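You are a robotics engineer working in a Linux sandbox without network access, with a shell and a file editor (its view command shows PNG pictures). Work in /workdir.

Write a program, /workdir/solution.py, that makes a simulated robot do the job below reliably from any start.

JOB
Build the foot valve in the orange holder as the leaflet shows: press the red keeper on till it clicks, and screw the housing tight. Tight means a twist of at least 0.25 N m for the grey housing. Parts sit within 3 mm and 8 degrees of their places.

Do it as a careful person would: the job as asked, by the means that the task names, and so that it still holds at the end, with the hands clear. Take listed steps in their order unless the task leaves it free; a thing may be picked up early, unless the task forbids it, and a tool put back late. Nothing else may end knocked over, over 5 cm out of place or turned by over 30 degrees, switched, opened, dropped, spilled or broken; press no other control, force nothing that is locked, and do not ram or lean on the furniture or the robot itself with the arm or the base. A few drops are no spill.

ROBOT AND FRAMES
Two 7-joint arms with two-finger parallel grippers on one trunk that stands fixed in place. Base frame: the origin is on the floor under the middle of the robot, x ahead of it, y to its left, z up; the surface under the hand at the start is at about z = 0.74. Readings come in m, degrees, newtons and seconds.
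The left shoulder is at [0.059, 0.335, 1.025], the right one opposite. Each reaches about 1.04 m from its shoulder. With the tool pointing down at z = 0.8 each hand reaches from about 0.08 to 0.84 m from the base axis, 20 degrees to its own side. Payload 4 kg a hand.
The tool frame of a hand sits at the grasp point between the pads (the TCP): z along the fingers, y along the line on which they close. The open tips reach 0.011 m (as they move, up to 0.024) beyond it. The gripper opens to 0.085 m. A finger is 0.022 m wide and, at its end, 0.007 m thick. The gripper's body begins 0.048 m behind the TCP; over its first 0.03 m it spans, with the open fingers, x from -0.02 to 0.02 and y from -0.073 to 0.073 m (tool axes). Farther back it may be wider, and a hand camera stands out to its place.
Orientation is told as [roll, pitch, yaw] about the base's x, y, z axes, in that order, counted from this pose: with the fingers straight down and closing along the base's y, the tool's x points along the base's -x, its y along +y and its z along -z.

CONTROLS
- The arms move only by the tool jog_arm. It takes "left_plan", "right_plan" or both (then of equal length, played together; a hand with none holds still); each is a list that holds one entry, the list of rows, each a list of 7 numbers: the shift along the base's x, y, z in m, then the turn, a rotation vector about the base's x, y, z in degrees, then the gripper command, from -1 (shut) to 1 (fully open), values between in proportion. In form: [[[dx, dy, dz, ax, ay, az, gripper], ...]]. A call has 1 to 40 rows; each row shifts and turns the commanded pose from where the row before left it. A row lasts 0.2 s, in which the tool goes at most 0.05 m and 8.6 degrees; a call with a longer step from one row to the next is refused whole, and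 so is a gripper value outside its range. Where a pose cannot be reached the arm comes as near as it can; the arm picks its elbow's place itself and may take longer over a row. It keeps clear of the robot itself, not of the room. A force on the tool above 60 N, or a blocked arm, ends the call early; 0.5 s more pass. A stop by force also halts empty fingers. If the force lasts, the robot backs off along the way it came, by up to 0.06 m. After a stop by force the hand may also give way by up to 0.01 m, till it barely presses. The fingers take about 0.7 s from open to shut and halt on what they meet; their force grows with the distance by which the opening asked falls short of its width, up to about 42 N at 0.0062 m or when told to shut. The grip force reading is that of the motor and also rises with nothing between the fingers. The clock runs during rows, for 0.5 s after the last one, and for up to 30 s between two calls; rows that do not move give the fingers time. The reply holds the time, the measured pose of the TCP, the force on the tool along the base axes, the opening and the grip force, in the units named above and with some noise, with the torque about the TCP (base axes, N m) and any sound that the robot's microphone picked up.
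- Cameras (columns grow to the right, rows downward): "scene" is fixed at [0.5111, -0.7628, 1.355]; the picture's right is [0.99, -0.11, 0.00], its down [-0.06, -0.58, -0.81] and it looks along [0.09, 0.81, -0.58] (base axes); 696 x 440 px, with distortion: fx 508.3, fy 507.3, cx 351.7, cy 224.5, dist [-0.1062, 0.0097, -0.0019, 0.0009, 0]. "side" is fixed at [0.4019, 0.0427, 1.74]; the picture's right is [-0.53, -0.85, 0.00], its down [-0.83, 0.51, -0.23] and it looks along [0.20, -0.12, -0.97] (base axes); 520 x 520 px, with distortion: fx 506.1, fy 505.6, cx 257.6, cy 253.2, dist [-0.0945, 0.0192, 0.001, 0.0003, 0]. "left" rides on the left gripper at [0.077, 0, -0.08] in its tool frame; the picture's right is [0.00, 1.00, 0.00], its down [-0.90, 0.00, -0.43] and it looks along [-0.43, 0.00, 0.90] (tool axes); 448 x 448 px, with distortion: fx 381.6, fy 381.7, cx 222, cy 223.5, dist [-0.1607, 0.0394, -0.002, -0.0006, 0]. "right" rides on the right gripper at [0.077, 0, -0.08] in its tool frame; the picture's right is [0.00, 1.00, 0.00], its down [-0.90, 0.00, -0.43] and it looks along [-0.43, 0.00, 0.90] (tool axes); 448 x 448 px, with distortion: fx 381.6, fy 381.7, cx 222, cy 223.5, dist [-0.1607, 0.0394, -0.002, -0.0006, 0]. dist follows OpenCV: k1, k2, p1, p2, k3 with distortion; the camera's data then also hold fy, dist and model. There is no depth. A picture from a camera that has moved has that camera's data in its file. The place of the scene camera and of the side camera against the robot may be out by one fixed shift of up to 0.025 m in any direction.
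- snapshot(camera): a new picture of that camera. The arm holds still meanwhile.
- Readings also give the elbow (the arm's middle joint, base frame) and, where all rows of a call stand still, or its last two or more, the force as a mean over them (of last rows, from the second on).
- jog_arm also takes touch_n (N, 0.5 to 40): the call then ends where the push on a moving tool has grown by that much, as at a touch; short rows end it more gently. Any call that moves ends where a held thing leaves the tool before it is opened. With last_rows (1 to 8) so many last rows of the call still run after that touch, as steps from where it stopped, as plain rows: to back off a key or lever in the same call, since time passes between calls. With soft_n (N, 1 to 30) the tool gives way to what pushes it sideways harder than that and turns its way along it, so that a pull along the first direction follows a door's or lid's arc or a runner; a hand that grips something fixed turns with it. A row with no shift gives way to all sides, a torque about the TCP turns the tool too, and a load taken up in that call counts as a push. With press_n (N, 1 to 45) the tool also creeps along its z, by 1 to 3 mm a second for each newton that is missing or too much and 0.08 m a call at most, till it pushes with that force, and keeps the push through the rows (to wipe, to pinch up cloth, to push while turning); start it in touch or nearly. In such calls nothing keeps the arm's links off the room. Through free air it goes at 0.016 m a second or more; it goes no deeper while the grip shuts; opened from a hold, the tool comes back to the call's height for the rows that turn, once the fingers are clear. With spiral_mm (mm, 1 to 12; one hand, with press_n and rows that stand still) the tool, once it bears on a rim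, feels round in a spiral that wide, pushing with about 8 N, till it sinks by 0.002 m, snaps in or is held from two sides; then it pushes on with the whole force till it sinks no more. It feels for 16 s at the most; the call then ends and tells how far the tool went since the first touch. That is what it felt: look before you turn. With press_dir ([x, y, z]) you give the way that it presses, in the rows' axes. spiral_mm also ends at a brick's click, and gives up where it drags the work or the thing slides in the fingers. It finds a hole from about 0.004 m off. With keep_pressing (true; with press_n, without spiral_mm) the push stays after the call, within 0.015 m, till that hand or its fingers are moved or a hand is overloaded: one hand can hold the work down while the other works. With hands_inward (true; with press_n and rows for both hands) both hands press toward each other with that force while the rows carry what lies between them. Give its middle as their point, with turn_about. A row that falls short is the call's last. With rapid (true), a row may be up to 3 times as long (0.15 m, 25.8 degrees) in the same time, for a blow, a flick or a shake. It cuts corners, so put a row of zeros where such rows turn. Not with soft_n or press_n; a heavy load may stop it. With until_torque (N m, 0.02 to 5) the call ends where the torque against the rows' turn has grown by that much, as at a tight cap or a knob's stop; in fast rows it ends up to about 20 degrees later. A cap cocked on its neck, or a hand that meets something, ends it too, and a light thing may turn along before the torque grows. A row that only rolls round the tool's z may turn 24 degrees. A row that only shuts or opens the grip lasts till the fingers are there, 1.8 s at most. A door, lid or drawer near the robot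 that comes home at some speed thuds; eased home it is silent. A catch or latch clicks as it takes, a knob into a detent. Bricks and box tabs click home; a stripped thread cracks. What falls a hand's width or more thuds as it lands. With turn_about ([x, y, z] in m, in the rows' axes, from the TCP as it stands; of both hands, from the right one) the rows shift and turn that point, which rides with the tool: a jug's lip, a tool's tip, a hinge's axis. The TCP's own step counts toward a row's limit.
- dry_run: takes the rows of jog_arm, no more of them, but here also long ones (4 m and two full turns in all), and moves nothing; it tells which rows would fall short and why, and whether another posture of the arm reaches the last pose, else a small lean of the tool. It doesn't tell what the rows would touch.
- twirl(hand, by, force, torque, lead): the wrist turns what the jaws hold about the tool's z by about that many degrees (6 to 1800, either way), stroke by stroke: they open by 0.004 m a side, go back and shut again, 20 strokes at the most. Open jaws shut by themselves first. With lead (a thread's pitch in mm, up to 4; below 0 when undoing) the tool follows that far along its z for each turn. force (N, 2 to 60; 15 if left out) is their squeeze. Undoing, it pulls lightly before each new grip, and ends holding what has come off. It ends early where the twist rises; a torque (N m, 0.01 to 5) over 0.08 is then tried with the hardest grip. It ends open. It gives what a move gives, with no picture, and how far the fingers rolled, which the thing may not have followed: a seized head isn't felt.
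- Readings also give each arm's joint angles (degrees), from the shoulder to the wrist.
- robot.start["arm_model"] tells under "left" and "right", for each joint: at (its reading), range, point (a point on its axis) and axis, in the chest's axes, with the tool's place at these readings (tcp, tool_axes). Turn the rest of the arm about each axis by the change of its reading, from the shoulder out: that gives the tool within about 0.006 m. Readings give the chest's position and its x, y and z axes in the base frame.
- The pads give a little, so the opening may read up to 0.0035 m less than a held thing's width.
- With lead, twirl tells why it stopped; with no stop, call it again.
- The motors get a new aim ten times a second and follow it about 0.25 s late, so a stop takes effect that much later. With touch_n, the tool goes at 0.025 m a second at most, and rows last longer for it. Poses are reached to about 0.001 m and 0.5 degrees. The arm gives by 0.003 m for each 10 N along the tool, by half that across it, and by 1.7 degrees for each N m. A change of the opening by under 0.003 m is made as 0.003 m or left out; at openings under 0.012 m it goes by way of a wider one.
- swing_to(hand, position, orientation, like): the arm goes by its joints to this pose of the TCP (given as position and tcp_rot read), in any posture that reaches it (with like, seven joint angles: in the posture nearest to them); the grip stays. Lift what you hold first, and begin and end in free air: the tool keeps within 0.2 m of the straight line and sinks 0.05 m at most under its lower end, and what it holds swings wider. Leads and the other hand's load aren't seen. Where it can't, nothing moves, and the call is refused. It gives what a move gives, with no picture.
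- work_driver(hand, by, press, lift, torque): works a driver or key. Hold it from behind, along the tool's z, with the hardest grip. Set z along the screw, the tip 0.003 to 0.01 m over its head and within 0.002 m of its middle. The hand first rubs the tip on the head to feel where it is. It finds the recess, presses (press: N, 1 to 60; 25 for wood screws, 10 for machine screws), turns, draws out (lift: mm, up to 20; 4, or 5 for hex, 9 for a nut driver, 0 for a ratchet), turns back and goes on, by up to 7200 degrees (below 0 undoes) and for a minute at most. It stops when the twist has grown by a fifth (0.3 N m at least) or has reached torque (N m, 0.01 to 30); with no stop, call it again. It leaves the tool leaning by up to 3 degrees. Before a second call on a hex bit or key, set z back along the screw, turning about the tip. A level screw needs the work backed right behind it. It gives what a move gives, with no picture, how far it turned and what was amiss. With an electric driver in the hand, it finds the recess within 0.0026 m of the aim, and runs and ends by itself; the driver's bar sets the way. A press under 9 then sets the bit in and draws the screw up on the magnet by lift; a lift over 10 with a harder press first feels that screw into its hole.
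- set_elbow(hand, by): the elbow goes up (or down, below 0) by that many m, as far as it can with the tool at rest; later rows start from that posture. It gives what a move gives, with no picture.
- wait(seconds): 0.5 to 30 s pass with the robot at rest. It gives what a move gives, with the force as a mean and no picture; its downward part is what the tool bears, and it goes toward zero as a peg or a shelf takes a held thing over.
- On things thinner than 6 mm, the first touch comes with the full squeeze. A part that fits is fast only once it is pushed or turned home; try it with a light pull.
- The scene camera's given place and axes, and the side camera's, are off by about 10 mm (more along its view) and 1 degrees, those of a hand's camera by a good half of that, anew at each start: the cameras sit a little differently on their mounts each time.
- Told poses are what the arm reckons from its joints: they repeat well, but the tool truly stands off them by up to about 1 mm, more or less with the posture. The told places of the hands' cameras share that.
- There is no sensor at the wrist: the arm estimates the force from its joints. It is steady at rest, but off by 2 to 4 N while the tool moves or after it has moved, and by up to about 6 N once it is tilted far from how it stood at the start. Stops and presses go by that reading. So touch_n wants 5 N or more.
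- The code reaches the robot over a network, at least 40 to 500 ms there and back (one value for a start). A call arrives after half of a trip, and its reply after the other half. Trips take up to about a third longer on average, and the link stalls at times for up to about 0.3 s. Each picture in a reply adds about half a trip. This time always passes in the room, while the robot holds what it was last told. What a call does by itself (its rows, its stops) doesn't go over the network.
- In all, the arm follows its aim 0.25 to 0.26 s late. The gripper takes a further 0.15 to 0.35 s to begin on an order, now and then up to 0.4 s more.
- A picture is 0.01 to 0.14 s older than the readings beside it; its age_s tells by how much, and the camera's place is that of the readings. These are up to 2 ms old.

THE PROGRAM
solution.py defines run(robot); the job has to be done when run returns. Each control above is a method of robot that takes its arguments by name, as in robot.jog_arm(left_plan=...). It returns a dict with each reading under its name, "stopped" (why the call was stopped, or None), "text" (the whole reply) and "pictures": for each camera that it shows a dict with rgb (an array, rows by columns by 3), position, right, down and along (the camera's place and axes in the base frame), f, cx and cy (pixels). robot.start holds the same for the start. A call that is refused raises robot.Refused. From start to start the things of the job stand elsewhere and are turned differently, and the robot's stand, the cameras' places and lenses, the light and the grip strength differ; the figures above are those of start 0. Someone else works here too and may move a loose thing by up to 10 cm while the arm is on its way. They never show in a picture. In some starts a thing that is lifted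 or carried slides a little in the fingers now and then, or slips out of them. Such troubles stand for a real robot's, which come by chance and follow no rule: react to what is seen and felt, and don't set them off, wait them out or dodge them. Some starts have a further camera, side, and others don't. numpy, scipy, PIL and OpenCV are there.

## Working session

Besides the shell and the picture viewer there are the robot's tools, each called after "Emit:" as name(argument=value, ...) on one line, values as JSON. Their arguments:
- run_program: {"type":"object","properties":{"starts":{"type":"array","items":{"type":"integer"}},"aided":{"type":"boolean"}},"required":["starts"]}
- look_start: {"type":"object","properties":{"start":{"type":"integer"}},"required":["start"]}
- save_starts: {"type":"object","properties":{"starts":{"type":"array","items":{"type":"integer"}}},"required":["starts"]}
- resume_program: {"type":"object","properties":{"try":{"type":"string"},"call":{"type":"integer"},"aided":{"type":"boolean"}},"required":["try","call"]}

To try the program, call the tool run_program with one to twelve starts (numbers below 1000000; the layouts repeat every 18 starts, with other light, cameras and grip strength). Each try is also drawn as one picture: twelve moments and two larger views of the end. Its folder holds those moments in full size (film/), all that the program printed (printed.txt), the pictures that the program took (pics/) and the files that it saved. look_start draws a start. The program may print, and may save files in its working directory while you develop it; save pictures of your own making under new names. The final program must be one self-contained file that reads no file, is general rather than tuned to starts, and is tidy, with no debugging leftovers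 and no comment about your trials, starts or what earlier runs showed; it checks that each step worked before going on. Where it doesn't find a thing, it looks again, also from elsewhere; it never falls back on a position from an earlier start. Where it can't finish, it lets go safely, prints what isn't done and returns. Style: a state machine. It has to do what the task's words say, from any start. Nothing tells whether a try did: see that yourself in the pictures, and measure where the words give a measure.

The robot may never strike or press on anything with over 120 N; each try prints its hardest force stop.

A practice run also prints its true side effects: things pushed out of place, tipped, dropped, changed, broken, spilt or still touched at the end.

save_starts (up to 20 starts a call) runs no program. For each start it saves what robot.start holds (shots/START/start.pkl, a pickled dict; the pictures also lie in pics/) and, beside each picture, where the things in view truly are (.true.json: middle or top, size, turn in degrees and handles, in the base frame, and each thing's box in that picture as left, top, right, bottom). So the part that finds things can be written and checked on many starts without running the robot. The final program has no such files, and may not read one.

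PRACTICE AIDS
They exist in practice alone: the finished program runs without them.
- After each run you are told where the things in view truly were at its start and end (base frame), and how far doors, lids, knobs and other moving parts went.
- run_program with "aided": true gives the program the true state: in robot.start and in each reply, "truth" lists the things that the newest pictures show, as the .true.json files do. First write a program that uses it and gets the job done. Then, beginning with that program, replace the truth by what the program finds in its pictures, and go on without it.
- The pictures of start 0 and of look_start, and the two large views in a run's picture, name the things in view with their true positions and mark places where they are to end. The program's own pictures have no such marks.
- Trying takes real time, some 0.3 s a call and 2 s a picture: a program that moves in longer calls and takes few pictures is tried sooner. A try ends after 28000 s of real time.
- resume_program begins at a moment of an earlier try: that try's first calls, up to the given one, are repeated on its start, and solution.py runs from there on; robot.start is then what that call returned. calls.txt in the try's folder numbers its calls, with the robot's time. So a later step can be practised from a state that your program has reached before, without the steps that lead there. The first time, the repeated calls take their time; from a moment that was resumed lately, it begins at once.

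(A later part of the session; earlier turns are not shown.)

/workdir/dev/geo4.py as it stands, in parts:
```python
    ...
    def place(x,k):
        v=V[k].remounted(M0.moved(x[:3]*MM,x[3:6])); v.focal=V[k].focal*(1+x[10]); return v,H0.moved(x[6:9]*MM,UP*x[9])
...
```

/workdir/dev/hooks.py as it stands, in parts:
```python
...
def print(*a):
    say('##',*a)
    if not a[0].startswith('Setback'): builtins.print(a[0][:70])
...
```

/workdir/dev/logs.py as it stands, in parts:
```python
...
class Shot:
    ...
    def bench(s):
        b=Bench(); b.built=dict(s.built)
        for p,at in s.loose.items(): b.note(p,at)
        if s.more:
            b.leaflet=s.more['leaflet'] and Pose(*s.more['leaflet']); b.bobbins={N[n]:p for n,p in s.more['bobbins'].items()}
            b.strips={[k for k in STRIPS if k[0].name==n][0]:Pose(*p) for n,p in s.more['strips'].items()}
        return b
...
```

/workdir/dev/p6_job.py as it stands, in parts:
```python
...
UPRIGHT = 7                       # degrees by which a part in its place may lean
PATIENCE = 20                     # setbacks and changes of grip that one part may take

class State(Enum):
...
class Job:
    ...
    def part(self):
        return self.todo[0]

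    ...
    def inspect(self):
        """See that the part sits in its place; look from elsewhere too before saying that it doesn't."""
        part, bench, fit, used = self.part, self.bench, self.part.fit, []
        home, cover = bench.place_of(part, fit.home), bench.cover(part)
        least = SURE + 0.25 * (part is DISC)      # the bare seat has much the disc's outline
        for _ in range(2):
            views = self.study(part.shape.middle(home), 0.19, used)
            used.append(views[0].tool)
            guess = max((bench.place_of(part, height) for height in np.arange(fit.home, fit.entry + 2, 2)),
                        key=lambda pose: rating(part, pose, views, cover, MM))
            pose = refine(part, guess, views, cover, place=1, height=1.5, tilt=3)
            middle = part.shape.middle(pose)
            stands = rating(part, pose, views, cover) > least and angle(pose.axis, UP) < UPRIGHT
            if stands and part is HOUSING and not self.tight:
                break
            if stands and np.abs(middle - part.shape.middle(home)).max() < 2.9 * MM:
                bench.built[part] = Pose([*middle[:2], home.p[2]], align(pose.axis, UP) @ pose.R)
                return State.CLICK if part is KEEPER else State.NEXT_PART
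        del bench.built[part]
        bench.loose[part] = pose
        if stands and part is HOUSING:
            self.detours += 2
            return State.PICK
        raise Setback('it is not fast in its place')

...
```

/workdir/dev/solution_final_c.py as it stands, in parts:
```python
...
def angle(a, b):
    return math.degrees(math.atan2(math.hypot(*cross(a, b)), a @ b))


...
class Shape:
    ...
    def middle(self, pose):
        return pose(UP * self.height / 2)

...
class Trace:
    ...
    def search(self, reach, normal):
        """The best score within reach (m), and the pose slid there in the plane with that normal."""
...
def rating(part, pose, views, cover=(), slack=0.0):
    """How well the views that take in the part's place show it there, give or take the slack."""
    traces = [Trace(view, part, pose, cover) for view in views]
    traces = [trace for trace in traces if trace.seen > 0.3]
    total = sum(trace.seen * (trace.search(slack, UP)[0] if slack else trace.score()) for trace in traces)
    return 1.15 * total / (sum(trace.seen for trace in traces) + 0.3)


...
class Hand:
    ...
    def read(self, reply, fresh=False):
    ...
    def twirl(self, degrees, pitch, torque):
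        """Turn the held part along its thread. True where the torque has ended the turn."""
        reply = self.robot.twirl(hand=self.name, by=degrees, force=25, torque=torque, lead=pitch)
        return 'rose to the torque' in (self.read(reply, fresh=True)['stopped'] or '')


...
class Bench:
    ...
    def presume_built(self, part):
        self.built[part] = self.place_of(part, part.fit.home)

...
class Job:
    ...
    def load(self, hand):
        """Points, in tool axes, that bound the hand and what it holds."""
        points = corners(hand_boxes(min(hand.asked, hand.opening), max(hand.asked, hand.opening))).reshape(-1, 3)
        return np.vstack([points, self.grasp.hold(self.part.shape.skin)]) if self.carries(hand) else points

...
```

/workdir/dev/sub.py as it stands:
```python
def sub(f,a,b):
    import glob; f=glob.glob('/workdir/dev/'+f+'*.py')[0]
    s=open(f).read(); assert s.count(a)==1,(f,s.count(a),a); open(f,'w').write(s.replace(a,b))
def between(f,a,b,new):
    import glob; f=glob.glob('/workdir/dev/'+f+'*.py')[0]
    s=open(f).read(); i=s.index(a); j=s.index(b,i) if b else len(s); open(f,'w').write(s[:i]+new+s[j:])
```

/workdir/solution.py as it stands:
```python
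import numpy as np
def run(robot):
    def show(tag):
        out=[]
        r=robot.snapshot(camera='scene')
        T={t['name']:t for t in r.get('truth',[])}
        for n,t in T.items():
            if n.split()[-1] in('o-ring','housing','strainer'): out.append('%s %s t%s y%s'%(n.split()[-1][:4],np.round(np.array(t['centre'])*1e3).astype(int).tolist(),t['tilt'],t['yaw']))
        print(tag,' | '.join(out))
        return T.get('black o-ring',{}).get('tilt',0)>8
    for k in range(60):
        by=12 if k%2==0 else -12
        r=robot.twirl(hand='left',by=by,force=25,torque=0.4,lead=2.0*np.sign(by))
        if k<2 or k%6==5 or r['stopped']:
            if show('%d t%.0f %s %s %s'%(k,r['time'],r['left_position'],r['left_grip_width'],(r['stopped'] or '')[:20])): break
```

```bash
cd /workdir; sed -i 's/^    for k in range(60):/    robot.wait(seconds=0.5)\n    for k in range(90):/' solution.py; cat solution.py | tail -8
```

```text
        print(tag,' | '.join(out))
        return T.get('black o-ring',{}).get('tilt',0)>8
    robot.wait(seconds=0.5)
    for k in range(90):
        by=12 if k%2==0 else -12
        r=robot.twirl(hand='left',by=by,force=25,torque=0.4,lead=2.0*np.sign(by))
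        if k<2 or k%6==5 or r['stopped']:
            if show('%d t%.0f %s %s %s'%(k,r['time'],r['left_position'],r['left_grip_width'],(r['stopped'] or '')[:20])): break
```

Emit:
resume_program(try="055_start514", call=364, aided=true)

```text
start 514: the program ran to its end; ended at 1120 s after 108 calls; force stops 0; side effects: none; picture: runs/062_start514/film.png
truly, at the start (base frame, m): blue strainer middle [0.584, 0.335, 0.769], turned -24.0 degrees; stemmed seat middle [0.593, 0.158, 0.764], turned 34.0 degrees; rubber disc middle [0.714, 0.125, 0.761], turned -81.0 degrees; brass flange middle [0.75, -0.101, 0.764], turned -114.0 degrees; steel spring middle [0.751, -0.001, 0.747], turned -30.0 degrees; black o-ring middle [0.702, 0.199, 0.761], turned -81.0 degrees; red keeper middle [0.706, -0.202, 0.764], turned -114.0 degrees; grey housing middle [0.539, -0.112, 0.766], turned -178.0 degrees; short bobbin strip middle [0.708, 0.162, 0.751], turned -81.0 degrees; long bobbin strip middle [0.728, -0.152, 0.751], turned -114.0 degrees
truly, at the end (base frame, m): blue strainer middle [0.618, 0.05, 0.779], turned -28.0 degrees; black o-ring middle [0.618, 0.05, 0.798], turned -75.0 degrees; grey housing middle [0.618, 0.05, 0.845], turned -58.0 degrees; short bobbin strip middle [0.708, 0.162, 0.751], turned -80.0 degrees; long bobbin strip middle [0.728, -0.152, 0.751], turned -114.0 degrees; foot valve leaflet middle [0.934, 0.154, 0.873], turned -95.0 degrees
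0 t632 [0.6169, 0.0529, 0.8898] 0.0568  stra [618, 50, 779] t0 y-32.0 | o-ri [618, 50, 798] t0 y-79.0 | hous [618, 50, 845] t0 y-70.0
1 t638 [0.6168, 0.0527, 0.89] 0.0568  stra [618, 50, 779] t0 y-28.0 | o-ri [618, 50, 798] t0 y-75.0 | hous [618, 50, 845] t0 y-58.0
5 t660 [0.617, 0.053, 0.8899] 0.0573  stra [618, 50, 779] t0 y-28.0 | o-ri [618, 50, 798] t0 y-75.0 | hous [618, 50, 845] t0 y-58.0
11 t693 [0.6161, 0.053, 0.89] 0.0568  stra [618, 50, 779] t0 y-28.0 | o-ri [618, 50, 798] t0 y-75.0 | hous [618, 50, 845] t0 y-58.0
17 t726 [0.6169, 0.0532, 0.8899] 0.0573  stra [618, 50, 779] t0 y-28.0 | o-ri [618, 50, 798] t0 y-75.0 | hous [618, 50, 845] t0 y-58.0
23 t759 [0.6161, 0.0534, 0.8908] 0.0573  stra [618, 50, 779] t0 y-28.0 | o-ri [618, 50, 798] t0 y-75.0 | hous [618, 50, 845] t0 y-58.0
29 t791 [0.616, 0.0533, 0.891] 0.0573  stra [618, 50, 779] t0 y-28.0 | o-ri [618, 50, 798] t0 y-75.0 | hous [618, 50, 845] t0 y-58.0
35 t825 [0.6164, 0.0532, 0.8911] 0.0573  stra [618, 50, 779] t0 y-28.0 | o-ri [618, 50, 798] t0 y-75.0 | hous [618, 50, 845] t0 y-58.0
41 t859 [0.6161, 0.0536, 0.8918] 0.0573  stra [618, 50, 779] t0 y-28.0 | o-ri [618, 50, 798] t0 y-75.0 | hous [618, 50, 845] t0 y-58.0
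47 t893 [0.6161, 0.0538, 0.892] 0.0573  stra [618, 50, 779] t0 y-28.0 | o-ri [618, 50, 798] t0 y-75.0 | hous [618, 50, 845] t0 y-58.0
53 t925 [0.6162, 0.0534, 0.8929] 0.0573  stra [618, 50, 779] t0 y-28.0 | o-ri [618, 50, 798] t0 y-75.0 | hous [618, 50, 845] t0 y-58.0
59 t957 [0.6162, 0.0533, 0.8931] 0.0573  stra [618, 50, 779] t0 y-28.0 | o-ri [618, 50, 798] t0 y-75.0 | hous [618, 50, 845] t0 y-58.0
65 t991 [0.616, 0.0539, 0.8926] 0.0573  stra [618, 50, 779] t0 y-28.0 | o-ri [618, 50, 798] t0 y-75.0 | hous [618, 50, 845] t0 y-58.0
71 t1024 [0.6155, 0.0534, 0.8932] 0.0573  stra [618, 50, 779] t0 y-28.0 | o-ri [618, 50, 798] t0 y-75.0 | hous [618, 50, 845] t0 y-58.0
77 t1056 [0.6156, 0.0536, 0.8938] 0.0573  stra [618, 50, 779] t0 y-28.0 | o-ri [618, 50, 798] t0 y-75.0 | hous [618, 50, 845] t0 y-58.0
83 t1087 [0.6158, 0.0539, 0.8937] 0.0573  stra [618, 50, 779] t0 y-28.0 | o-ri [618, 50, 798] t0 y-75.0 | hous [618, 50, 845] t0 y-58.0
89 t1120 [0.6156, 0.0541, 0.8936] 0.0573  stra [618, 50, 779] t0 y-28.0 | o-ri [618, 50, 798] t0 y-75.0 | hous [618, 50, 845] t0 y-58.0
```

```bash
cd /workdir; python - <<'EOF'
import glob,re,numpy as np
for f in sorted(glob.glob('runs/05[1-4]*/trace.txt')):
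    T=open(f).read(); m=re.search(r'    holder \[(.*?)\]',T)
    if not m: continue
    h=np.array(m[1].split(),float)[:2]
    D=[(float(a),np.array(eval(b))[:2]*1e3-h) for a,b in re.findall(r'    twirl (\S+) (\[.*?\])',T)]
    if D: print(f.split('/')[1],' '.join('%4.0f:%.1f'%(a,np.hypot(*d)) for a,d in D))
EOF
```

```text
051_start315  930:3.0  502:2.4   11:2.9
051_start400  870:1.1  579:2.0    2:1.6
051_start401  790:1.0  662:1.3   11:1.7
051_start402  920:3.1  502:2.3   16:2.5
051_start403  950:1.9  476:3.2    2:3.4
051_start404  920:1.2  502:0.6    2:0.2
051_start405  930:1.3  502:2.0    2:2.0
051_start406  840:2.2  605:2.5    8:2.9
051_start407  940:1.5  502:1.3   11:1.4
051_start408  940:2.6  508:3.4   11:3.5
051_start409  870:1.5  606:1.0   23:2.2
051_start6023  940:1.4  492:1.9   17:1.5
052_start411  930:1.1  493:1.9    8:2.5
052_start412  970:1.4  476:2.3    2:2.1
052_start413  930:4.3  502:2.8    8:2.9
052_start414  920:0.2  541:0.4    2:0.3
052_start415  760:2.6  682:3.8    8:3.3
052_start416  950:1.2  501:0.6    2:0.7
052_start417  860:2.0  580:1.7    3:1.6
052_start418  870:1.1  579:1.1    2:1.5
052_start419  790:2.9  646:2.1    2:2.2
052_start420  910:0.2  502:0.1   23:0.4
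052_start421  950:0.5  477:1.0    2:1.1
054_start430  940:1.4  502:1.6    8:1.6
054_start431  930:1.4  492:0.8    8:1.7
054_start433  820:1.0  637:1.5   11:1.5
054_start434  860:0.2  579:0.6   12:0.9
054_start435  850:0.9  616:1.6   28:1.6
054_start436  960:1.1  477:1.4    2:1.8
054_start437  790:3.3  684:3.5   27:4.3
054_start438  940:0.9  502:0.4    2:0.6
054_start439  870:1.0  579:1.4    2:1.4
```

```bash
cd /workdir; cat > solution.py <<'EOF'
import numpy as np
def run(robot):
    rng=np.random.default_rng(1)
    def show(tag,force=False):
        out=[]
        r=robot.snapshot(camera='scene')
        T={t['name']:t for t in r.get('truth',[])}
        for n,t in T.items():
            if n.split()[-1] in('o-ring','housing','strainer'): out.append('%s %s t%s y%s'%(n.split()[-1][:4],np.round(np.array(t['centre'])*1e3).astype(int).tolist(),t['tilt'],t['yaw']))
        bad=T.get('black o-ring',{}).get('tilt',0)>8
        if bad or force: print(tag,' | '.join(out))
        return bad
    r=robot.wait(seconds=0.5)
    for k in range(160):
        a=rng.random()*6.283; goal=np.array([.6178+.006*np.cos(a),.05+.006*np.sin(a),.8895])
        d=goal-r['left_position']
        robot.jog_arm(left_plan=[[[*map(float,d),0,0,0,0.34]]])
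        by=12 if k%2==0 else -12
        r=robot.twirl(hand='left',by=by,force=25,torque=0.4,lead=2.0*np.sign(by))
        if k%10==9 or r['stopped']:
            if show('%d t%.0f %s %s'%(k,r['time'],r['left_position'],(r['stopped'] or '')[:20]),k%40==39 or r['stopped']): break
EOF
```

```text
(no output)
```

Emit:
resume_program(try="055_start514", call=364, aided=true)

```text
start 514: the program ran to its end; ended at 1042 s after 138 calls; force stops 0; side effects: none; picture: runs/063_start514/film.png
truly, at the start (base frame, m): blue strainer middle [0.584, 0.335, 0.769], turned -24.0 degrees; stemmed seat middle [0.593, 0.158, 0.764], turned 34.0 degrees; rubber disc middle [0.714, 0.125, 0.761], turned -81.0 degrees; brass flange middle [0.75, -0.101, 0.764], turned -114.0 degrees; steel spring middle [0.751, -0.001, 0.747], turned -30.0 degrees; black o-ring middle [0.702, 0.199, 0.761], turned -81.0 degrees; red keeper middle [0.706, -0.202, 0.764], turned -114.0 degrees; grey housing middle [0.539, -0.112, 0.766], turned -178.0 degrees; short bobbin strip middle [0.708, 0.162, 0.751], turned -81.0 degrees; long bobbin strip middle [0.728, -0.152, 0.751], turned -114.0 degrees
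truly, at the end (base frame, m): blue strainer middle [0.618, 0.05, 0.779], turned -31.0 degrees; black o-ring middle [0.616, 0.051, 0.794], turned -61.0 degrees; grey housing middle [0.618, 0.05, 0.845], turned -67.0 degrees; short bobbin strip middle [0.708, 0.162, 0.751], turned -80.0 degrees; long bobbin strip middle [0.728, -0.152, 0.751], turned -114.0 degrees; foot valve leaflet middle [0.934, 0.154, 0.873], turned -95.0 degrees
39 t876 [0.6227, 0.0526, 0.8891]  stra [618, 50, 779] t0 y-27.0 | o-ri [618, 50, 798] t0 y-75.0 | hous [618, 50, 845] t0 y-58.0
64 t1042 [0.6211, 0.0464, 0.8901] the twist at the wri stra [618, 50, 779] t0 y-31.0 | o-ri [616, 51, 794] t18 y-61.0 | hous [618, 50, 845] t0 y-67.0
```

```bash
cd /workdir; sed -i 's/\.006\*np/.0005*np/g; s/range(160)/range(400)/; s/k%40==39/k%100==99/' solution.py; cp solution.py /tmp/stress.py
```

```text
(no output)
```

Emit:
resume_program(try="055_start514", call=364, aided=true)

```text
start 514: the program ran to its end; ended at 3124 s after 841 calls; force stops 0; side effects: none; picture: runs/064_start514/film.png
truly, at the start (base frame, m): blue strainer middle [0.584, 0.335, 0.769], turned -24.0 degrees; stemmed seat middle [0.593, 0.158, 0.764], turned 34.0 degrees; rubber disc middle [0.714, 0.125, 0.761], turned -81.0 degrees; brass flange middle [0.75, -0.101, 0.764], turned -114.0 degrees; steel spring middle [0.751, -0.001, 0.747], turned -30.0 degrees; black o-ring middle [0.702, 0.199, 0.761], turned -81.0 degrees; red keeper middle [0.706, -0.202, 0.764], turned -114.0 degrees; grey housing middle [0.539, -0.112, 0.766], turned -178.0 degrees; short bobbin strip middle [0.708, 0.162, 0.751], turned -81.0 degrees; long bobbin strip middle [0.728, -0.152, 0.751], turned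 -114.0 degrees
truly, at the end (base frame, m): blue strainer middle [0.618, 0.05, 0.779], turned -27.0 degrees; black o-ring middle [0.618, 0.05, 0.798], turned -69.0 degrees; grey housing middle [0.618, 0.05, 0.845], turned -57.0 degrees; short bobbin strip middle [0.708, 0.162, 0.751], turned -80.0 degrees; long bobbin strip middle [0.728, -0.152, 0.751], turned -114.0 degrees; foot valve leaflet middle [0.934, 0.154, 0.873], turned -95.0 degrees
99 t1250 [0.6179, 0.0491, 0.8896]  stra [618, 50, 779] t0 y-28.0 | o-ri [618, 50, 798] t0 y-75.0 | hous [618, 50, 845] t0 y-58.0
199 t1876 [0.6182, 0.0504, 0.8894]  stra [618, 50, 779] t0 y-27.0 | o-ri [618, 50, 798] t0 y-70.0 | hous [618, 50, 845] t0 y-57.0
299 t2499 [0.6182, 0.0499, 0.8897]  stra [618, 50, 779] t0 y-27.0 | o-ri [618, 50, 798] t0 y-70.0 | hous [618, 50, 845] t0 y-58.0
399 t3124 [0.6174, 0.0501, 0.8892]  stra [618, 50, 779] t0 y-27.0 | o-ri [618, 50, 798] t0 y-69.0 | hous [618, 50, 845] t0 y-57.0
```

```bash
cd /workdir; ls runs | tail -3; sed 's/\.0005\*np/.006*np/g; s/default_rng(1)/default_rng(2)/; s/range(400)/range(300)/' /tmp/stress.py > solution.py; grep -n "goal=\|default_rng\|range(" solution.py; ls -la dev/solution_final_c.py
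```

```text
062_start514
063_start514
064_start514
3:    rng=np.random.default_rng(2)
14:    for k in range(300):
15:        a=rng.random()*6.283; goal=np.array([.6178+.006*np.cos(a),.05+.006*np.sin(a),.8895])
-rw-r--r-- 1 agent agent 89954 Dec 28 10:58 dev/solution_final_c.py
```

Emit:
resume_program(try="055_start514", call=364, aided=true)

```text
start 514: the program ran to its end; ended at 2500 s after 631 calls; force stops 0; side effects: none; picture: runs/065_start514/film.png
truly, at the start (base frame, m): blue strainer middle [0.584, 0.335, 0.769], turned -24.0 degrees; stemmed seat middle [0.593, 0.158, 0.764], turned 34.0 degrees; rubber disc middle [0.714, 0.125, 0.761], turned -81.0 degrees; brass flange middle [0.75, -0.101, 0.764], turned -114.0 degrees; steel spring middle [0.751, -0.001, 0.747], turned -30.0 degrees; black o-ring middle [0.702, 0.199, 0.761], turned -81.0 degrees; red keeper middle [0.706, -0.202, 0.764], turned -114.0 degrees; grey housing middle [0.539, -0.112, 0.766], turned -178.0 degrees; short bobbin strip middle [0.708, 0.162, 0.751], turned -81.0 degrees; long bobbin strip middle [0.728, -0.152, 0.751], turned -114.0 degrees
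truly, at the end (base frame, m): blue strainer middle [0.618, 0.05, 0.779], turned -28.0 degrees; black o-ring middle [0.618, 0.05, 0.798], turned -74.0 degrees; grey housing middle [0.618, 0.05, 0.845], turned -57.0 degrees; short bobbin strip middle [0.708, 0.162, 0.751], turned -80.0 degrees; long bobbin strip middle [0.728, -0.152, 0.751], turned -114.0 degrees; foot valve leaflet middle [0.934, 0.154, 0.873], turned -95.0 degrees
99 t1252 [0.619, 0.056, 0.8899]  stra [618, 50, 779] t0 y-28.0 | o-ri [618, 50, 798] t0 y-75.0 | hous [618, 50, 845] t0 y-58.0
199 t1875 [0.6117, 0.0504, 0.8892]  stra [618, 50, 779] t0 y-28.0 | o-ri [618, 50, 798] t0 y-74.0 | hous [618, 50, 845] t0 y-56.0
299 t2499 [0.6161, 0.0451, 0.8902]  stra [618, 50, 779] t0 y-28.0 | o-ri [618, 50, 798] t0 y-74.0 | hous [618, 50, 845] t0 y-57.0
```

```bash
cd /workdir; python - <<'EOF'
exec(open('dev/sub.py').read())
sub('p6',"""            stands = rating(part, pose, views, cover) > least and angle(pose.axis, UP) < UPRIGHT
            if stands and part is HOUSING and not self.tight:
                break
            if stands and np.abs(middle - part.shape.middle(home)).max() < 2.9 * MM:
""","""            error = np.abs(middle - part.shape.middle(home))
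            stands = rating(part, pose, views, cover) > least and angle(pose.axis, UP) < UPRIGHT
            if stands and part is HOUSING and (not self.tight or error[2] > JAMMED):
                break
            if stands and error.max() < 2.9 * MM:
""")
sub('p6',"""            self.detours += 2
            return State.PICK
""","""            print('The housing ' + ('is tight, but not down in its place.' if self.tight else 'is not tight yet.'))
            self.detours += PATIENCE // 3 if self.tight else 2
            return State.PICK
""")
sub('p6',"""PATIENCE = 20 ""","""JAMMED = 2 * MM                   # a tight housing that stands higher by more than this has something under it
PATIENCE = 20 """)
EOF
cat dev/mk.sh; sed -n '/def inspect/,/def click/p' dev/p6_job.py; ls runs/055_start514
```

```text
#!/bin/sh
cd /workdir; if [ "$1" = final ]; then cat dev/p[0-9]*.py > solution.py; else cat dev/p[0-9]*.py dev/hooks.py dev/cfg.py > solution.py; fi; python -c "import solution" && rm -rf __pycache__
    def inspect(self):
        """See that the part sits in its place; look from elsewhere too before saying that it doesn't."""
        part, bench, fit, used = self.part, self.bench, self.part.fit, []
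        home, cover = bench.place_of(part, fit.home), bench.cover(part)
        least = SURE + 0.25 * (part is DISC)      # the bare seat has much the disc's outline
        for _ in range(2):
            views = self.study(part.shape.middle(home), 0.19, used)
            used.append(views[0].tool)
            guess = max((bench.place_of(part, height) for height in np.arange(fit.home, fit.entry + 2, 2)),
                        key=lambda pose: rating(part, pose, views, cover, MM))
            pose = refine(part, guess, views, cover, place=1, height=1.5, tilt=3)
            middle = part.shape.middle(pose)
            error = np.abs(middle - part.shape.middle(home))
            stands = rating(part, pose, views, cover) > least and angle(pose.axis, UP) < UPRIGHT
            if stands and part is HOUSING and (not self.tight or error[2] > JAMMED):
                break
            if stands and error.max() < 2.9 * MM:
                bench.built[part] = Pose([*middle[:2], home.p[2]], align(pose.axis, UP) @ pose.R)
                return State.CLICK if part is KEEPER else State.NEXT_PART
        del bench.built[part]
        bench.loose[part] = pose
        if stands and part is HOUSING:
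            print('The housing ' + ('is tight, but not down in its place.' if self.tight else 'is not tight yet.'))
            self.detours += PATIENCE // 3 if self.tight else 2
            return State.PICK
        raise Setback('it is not fast in its place')

    def click(self):
calls.txt
film
film.png
pics
printed.txt
solution.py
```

```bash
cd /workdir; cat > dev/cfg.py <<'EOF'
RESUME=None
_stock=Job.take_stock
def take_stock(j):
    for p in PARTS: j.bench.presume_built(p)
    j.todo=[HOUSING]; j.tight=j.threaded=True
    return State.INSPECT
Job.take_stock=take_stock
_run=run
def run(robot):
    robot.start.setdefault('arm_model',pickle.load(open('/workdir/shots/0/start.pkl','rb'))['arm_model'])
    _run(robot)
EOF
sh dev/mk.sh
```

```text
(no output)
```

Emit:
resume_program(try="055_start514", call=369, aided=true)

```text
start 514: the program ran to its end; ended at 1553 s after 834 calls; force stops 0; side effects: none; picture: runs/066_start514/film.png
truly, at the start (base frame, m): blue strainer middle [0.584, 0.335, 0.769], turned -24.0 degrees; stemmed seat middle [0.593, 0.158, 0.764], turned 34.0 degrees; rubber disc middle [0.714, 0.125, 0.761], turned -81.0 degrees; brass flange middle [0.75, -0.101, 0.764], turned -114.0 degrees; steel spring middle [0.751, -0.001, 0.747], turned -30.0 degrees; black o-ring middle [0.702, 0.199, 0.761], turned -81.0 degrees; red keeper middle [0.706, -0.202, 0.764], turned -114.0 degrees; grey housing middle [0.539, -0.112, 0.766], turned -178.0 degrees; short bobbin strip middle [0.708, 0.162, 0.751], turned -81.0 degrees; long bobbin strip middle [0.728, -0.152, 0.751], turned -114.0 degrees
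truly, at the end (base frame, m): blue strainer middle [0.445, 0.111, 0.769], turned -48.0 degrees; black o-ring middle [0.446, 0.109, 0.784], turned -77.0 degrees; red keeper middle [0.446, 0.114, 0.857], turned -145.0 degrees; grey housing middle [0.445, 0.111, 0.835], turned -91.0 degrees
Not done: housing
```

```bash
cd /workdir; cut -c1-190 runs/066_start514/trace.txt | head -90
```

```text
strainer/SURVEY call 0 t 0 cpu 0
    swing
    swing
strainer/CALIBRATE call 28 t 688 cpu 1
    HELD [  3.1 -12.   12.1] [-2.1 -1.  -0.3] at [621.   42.5 853.6] [179.7  -1.    2.1] F [ 2.1 -9.3 14.9] [27.4, 51.8, 2.5, 61.1, -3.8, 65.3, -24.0] time: 696.6 left_position: [0.621, 0.04
## Setback with the strainer: the left arm was held up
strainer/RECOVER call 32 t 697 cpu 1
strainer/LOCATE call 32 t 697 cpu 1
strainer/SURVEY call 32 t 697 cpu 1
    heard thud
    HELD [ -3.5  11.2 -11.3] [1.9 1.1 0.2] at [356.5 491.2 988.7] [180.2   1.1  -1.9] F [ 0.8 -2.2  0.5] [-20.0, 7.8, 7.7, 109.5, 1.3, 62.9, 26.9] time: 701.6 left_position: [0.3565, 0.4912,
## Setback with the strainer: the left arm was held up
strainer/RECOVER call 34 t 702 cpu 1
strainer/LOCATE call 34 t 702 cpu 1
strainer/SURVEY call 34 t 702 cpu 1
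    swing
    swing
strainer/CALIBRATE call 96 t 754 cpu 2
    holder [618.   50.2 750. ] [ 3.6  3.2 -3.6 -0.5  0.3 -0.1] [ 6.   4.   0.  -0.1  0.  -0.5]
housing/INSPECT call 130 t 811 cpu 4
    refine #37 housing 0.13 moved [-0.3  0.8 -0.7] at [-1.7  0.9 48.3] tilt 2.0 err [  18.7 -130.1   74.6] tilt 2/94
    refine #39 housing 0.02 moved [ 0.2 -0.1  1.4] at [ 0.2  0.9 60.4] tilt 1.3 err [  19.2 -130.9   86.7] tilt 1/94
## Setback with the housing: it is not fast in its place
housing/RECOVER call 142 t 822 cpu 5
housing/LOCATE call 142 t 822 cpu 5
    find #41 housing ('0.88', [595.0, 169.0, 776.0], 90) err [ -4.1 -12.2  10.1] tilt 90/94
    find #43 housing ('0.95', [599.0, 182.0, 766.0], 90) err [-0.4  0.5  0.1] tilt 90/94
housing/PICK call 156 t 844 cpu 17
    plan left w 52.2  open 70 [284.2  35.    0. ] phi 55
    sink False went 41.7 of 42.5 side [0.4 1. ]  F [-0.3  0.1  1.5]
    closed 51.2 force 17.4 calls 1
    in-hand #45 0.67 [ 1.8 -0.4  2.6] [-0.1 -0.3 -1.1] err [ 0.6 -2.5 -3.4] tilt 90/94
housing/INSERT call 166 t 873 cpu 23
housing/SET_DOWN call 166 t 873 cpu 23
    HELD [ 2.8 -2.3  9. ] [ 0.2 -0.7  0.2] at [445.7  24.3 822.3] [240.2 -55.5   0.5] F [-0.3 -1.6 20.7] [80.9, 65.1, 33.9, 76.1, 18.1, 73.5, -127.0] time: 879.2 left_position: [0.4457, 0.02
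## Setback with the housing: the left arm was held up
housing/RECOVER call 168 t 879 cpu 23
    in-hand #46 0.34 [ 2.2 -0.3 -1.5] [-0.   0.  -0.3] err [  2.5   6.8 -10.3] tilt 2/0
housing/SET_DOWN call 170 t 880 cpu 24
    in-hand #47 0.05 [-0.1  0.1 -0.1] [0.  0.2 0.5] err [  3.5   7.7 -26. ] tilt 1/0
    stop: stopped in row 4 (left hand): the held thing left the tool; the commanded pose is now the measured one @ [443.6 107.3 802.3]
## Setback with the housing: it slipped from the fingers
housing/LOSE call 176 t 887 cpu 24
housing/RECOVER call 177 t 888 cpu 24
    in-hand #48 0.07 [-0.1 -0.2 -0.1] [-0.  -0.5 -0.4] err [  4.8   9.4 -33.1] tilt 1/1
housing/SET_DOWN call 181 t 892 cpu 25
    in-hand #49 0.12 [-0.3 -0.  -0.3] [-0.  -1.4 -0.5] err [  5.1   9.  -33.3] tilt 2/0
    sink True went 5.3 of 29.0 side [0.4 0.1] bottom 9.8 F [-0.1 -0.1  3.9]
housing/LOCATE call 190 t 902 cpu 25
    find #51 housing None true [445. 111. 835.] 0
    find #53 housing None true [445. 111. 835.] 0
## Setback with the housing: it is not where it seemed to be
housing/RECOVER call 202 t 920 cpu 37
housing/LOCATE call 202 t 920 cpu 37
housing/SURVEY call 202 t 920 cpu 37
    swing
    swing
housing/INSPECT call 264 t 981 cpu 38
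    refine #73 housing -0.02 moved [ 1.   0.  -0.6] at [ 1.9  0.  48.4] tilt 1.3 err [173.9 -60.8   5.7] tilt 1/0
    refine #75 housing -0.01 moved [ 0.1 -0.2  0. ] at [ 0.2  0.  49. ] tilt 0.3 err [173.1 -61.    6.4] tilt 0/0
## Setback with the housing: it is not fast in its place
housing/RECOVER call 278 t 996 cpu 38
housing/LOCATE call 278 t 996 cpu 38
    find #77 housing None true [445. 111. 835.] 0
    find #79 housing ('0.85', [438.0, 104.0, 813.0], 1) err [ -6.9  -7.1 -21.6] tilt 1/0
    find #81 housing None true [445. 111. 835.] 0
    find #83 housing ('1.03', [440.0, 109.0, 835.0], 5) err [-4.7 -1.9 -0.2] tilt 5/0
## Setback with the housing: it is not where it seemed to be
housing/RECOVER call 302 t 1030 cpu 57
housing/LOCATE call 302 t 1030 cpu 57
housing/SURVEY call 302 t 1030 cpu 57
    swing
    swing
housing/INSPECT call 364 t 1092 cpu 58
    refine #103 housing -0.02 moved [ 1.   0.  -0.7] at [ 1.9 -0.1 48.4] tilt 1.3 err [174.  -60.8   5.7] tilt 1/0
    refine #105 housing 0.01 moved [ 0.2 -0.8 -0.3] at [ 0.5 -1.2 48.7] tilt 0.7 err [173.2 -61.6   6. ] tilt 1/0
## Setback with the housing: it is not fast in its place
housing/RECOVER call 378 t 1108 cpu 59
housing/LOCATE call 378 t 1108 cpu 59
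    find #107 housing None true [445. 111. 835.] 0
    find #109 housing None true [445. 111. 835.] 0
## Setback with the housing: it is not where it seemed to be
housing/RECOVER call 390 t 1122 cpu 61
housing/LOCATE call 390 t 1122 cpu 61
housing/SURVEY call 390 t 1122 cpu 61
    swing
    swing
housing/INSPECT call 452 t 1177 cpu 61
    refine #129 housing -0.02 moved [ 0.6  0.1 -0.3] at [ 1.6  0.3 48.7] tilt 1.4 err [173.5 -60.7   6.1] tilt 1/0
    refine #131 housing 0.00 moved [ 0.4 -0.8 -0. ] at [ 0.5 -1.3 49. ] tilt 0.6 err [173.3 -61.6   6.3] tilt 1/0
```

```bash
cd /workdir; cat > dev/cfg.py <<'EOF'
RESUME=('066_start514',37)
_loc=Job.locate
def locate(j):
    if not CUR.get('once'):
        CUR['once']=True; j.tight=j.threaded=True; j.detours=0
        return State.INSPECT
    return _loc(j)
Job.locate=locate
EOF
sh dev/mk.sh; python - <<'EOF'
import pickle
l=pickle.load(open('/workdir/runs/066_start514/log.pkl','rb'))[37]; print(l[0],list(l[7]['built']),list(l[7]['loose']))
EOF
```

```text
housing/INSPECT ['holder', 'strainer', 'seat', 'disc', 'flange', 'spring', 'keeper', 'o-ring', 'housing'] []
```

Emit:
resume_program(try="055_start514", call=369, aided=true)

```text
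start 514: the program ran to its end; ended at 800 s after 65 calls; force stops 0; side effects: none; picture: runs/067_start514/film.png
truly, at the start (base frame, m): blue strainer middle [0.584, 0.335, 0.769], turned -24.0 degrees; stemmed seat middle [0.593, 0.158, 0.764], turned 34.0 degrees; rubber disc middle [0.714, 0.125, 0.761], turned -81.0 degrees; brass flange middle [0.75, -0.101, 0.764], turned -114.0 degrees; steel spring middle [0.751, -0.001, 0.747], turned -30.0 degrees; black o-ring middle [0.702, 0.199, 0.761], turned -81.0 degrees; red keeper middle [0.706, -0.202, 0.764], turned -114.0 degrees; grey housing middle [0.539, -0.112, 0.766], turned -178.0 degrees; short bobbin strip middle [0.708, 0.162, 0.751], turned -81.0 degrees; long bobbin strip middle [0.728, -0.152, 0.751], turned -114.0 degrees
truly, at the end (base frame, m): blue strainer middle [0.618, 0.05, 0.779], turned -32.0 degrees; grey housing middle [0.618, 0.05, 0.845], turned -93.0 degrees
The housing is tight, but not down in its place.
The housing is tight, but not down in its place.
The housing is tight, but not down in its place.
The housing is tight, but not down in its place.
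Not done: housing
```

```bash
cd /workdir; : > dev/cfg.py; sh dev/mk.sh final; cp solution.py dev/solution_final_d.py; wc -l solution.py; awk 'length>120' solution.py | wc -l; grep -n -i -E "truth|open\(|pickle|debug|hook|DROPS" solution.py; diff dev/solution_final_c.py solution.py
```

```text
1784 solution.py
0
1291a1292
> JAMMED = 2 * MM                   # a tight housing that stands higher by more than this has something under it
1688a1690
>             error = np.abs(middle - part.shape.middle(home))
1690c1692
<             if stands and part is HOUSING and not self.tight:
---
>             if stands and part is HOUSING and (not self.tight or error[2] > JAMMED):
1692c1694
<             if stands and np.abs(middle - part.shape.middle(home)).max() < 2.9 * MM:
---
>             if stands and error.max() < 2.9 * MM:
1698c1700,1701
<             self.detours += 2
---
>             print('The housing ' + ('is tight, but not down in its place.' if self.tight else 'is not tight yet.'))
>             self.detours += PATIENCE // 3 if self.tight else 2
```

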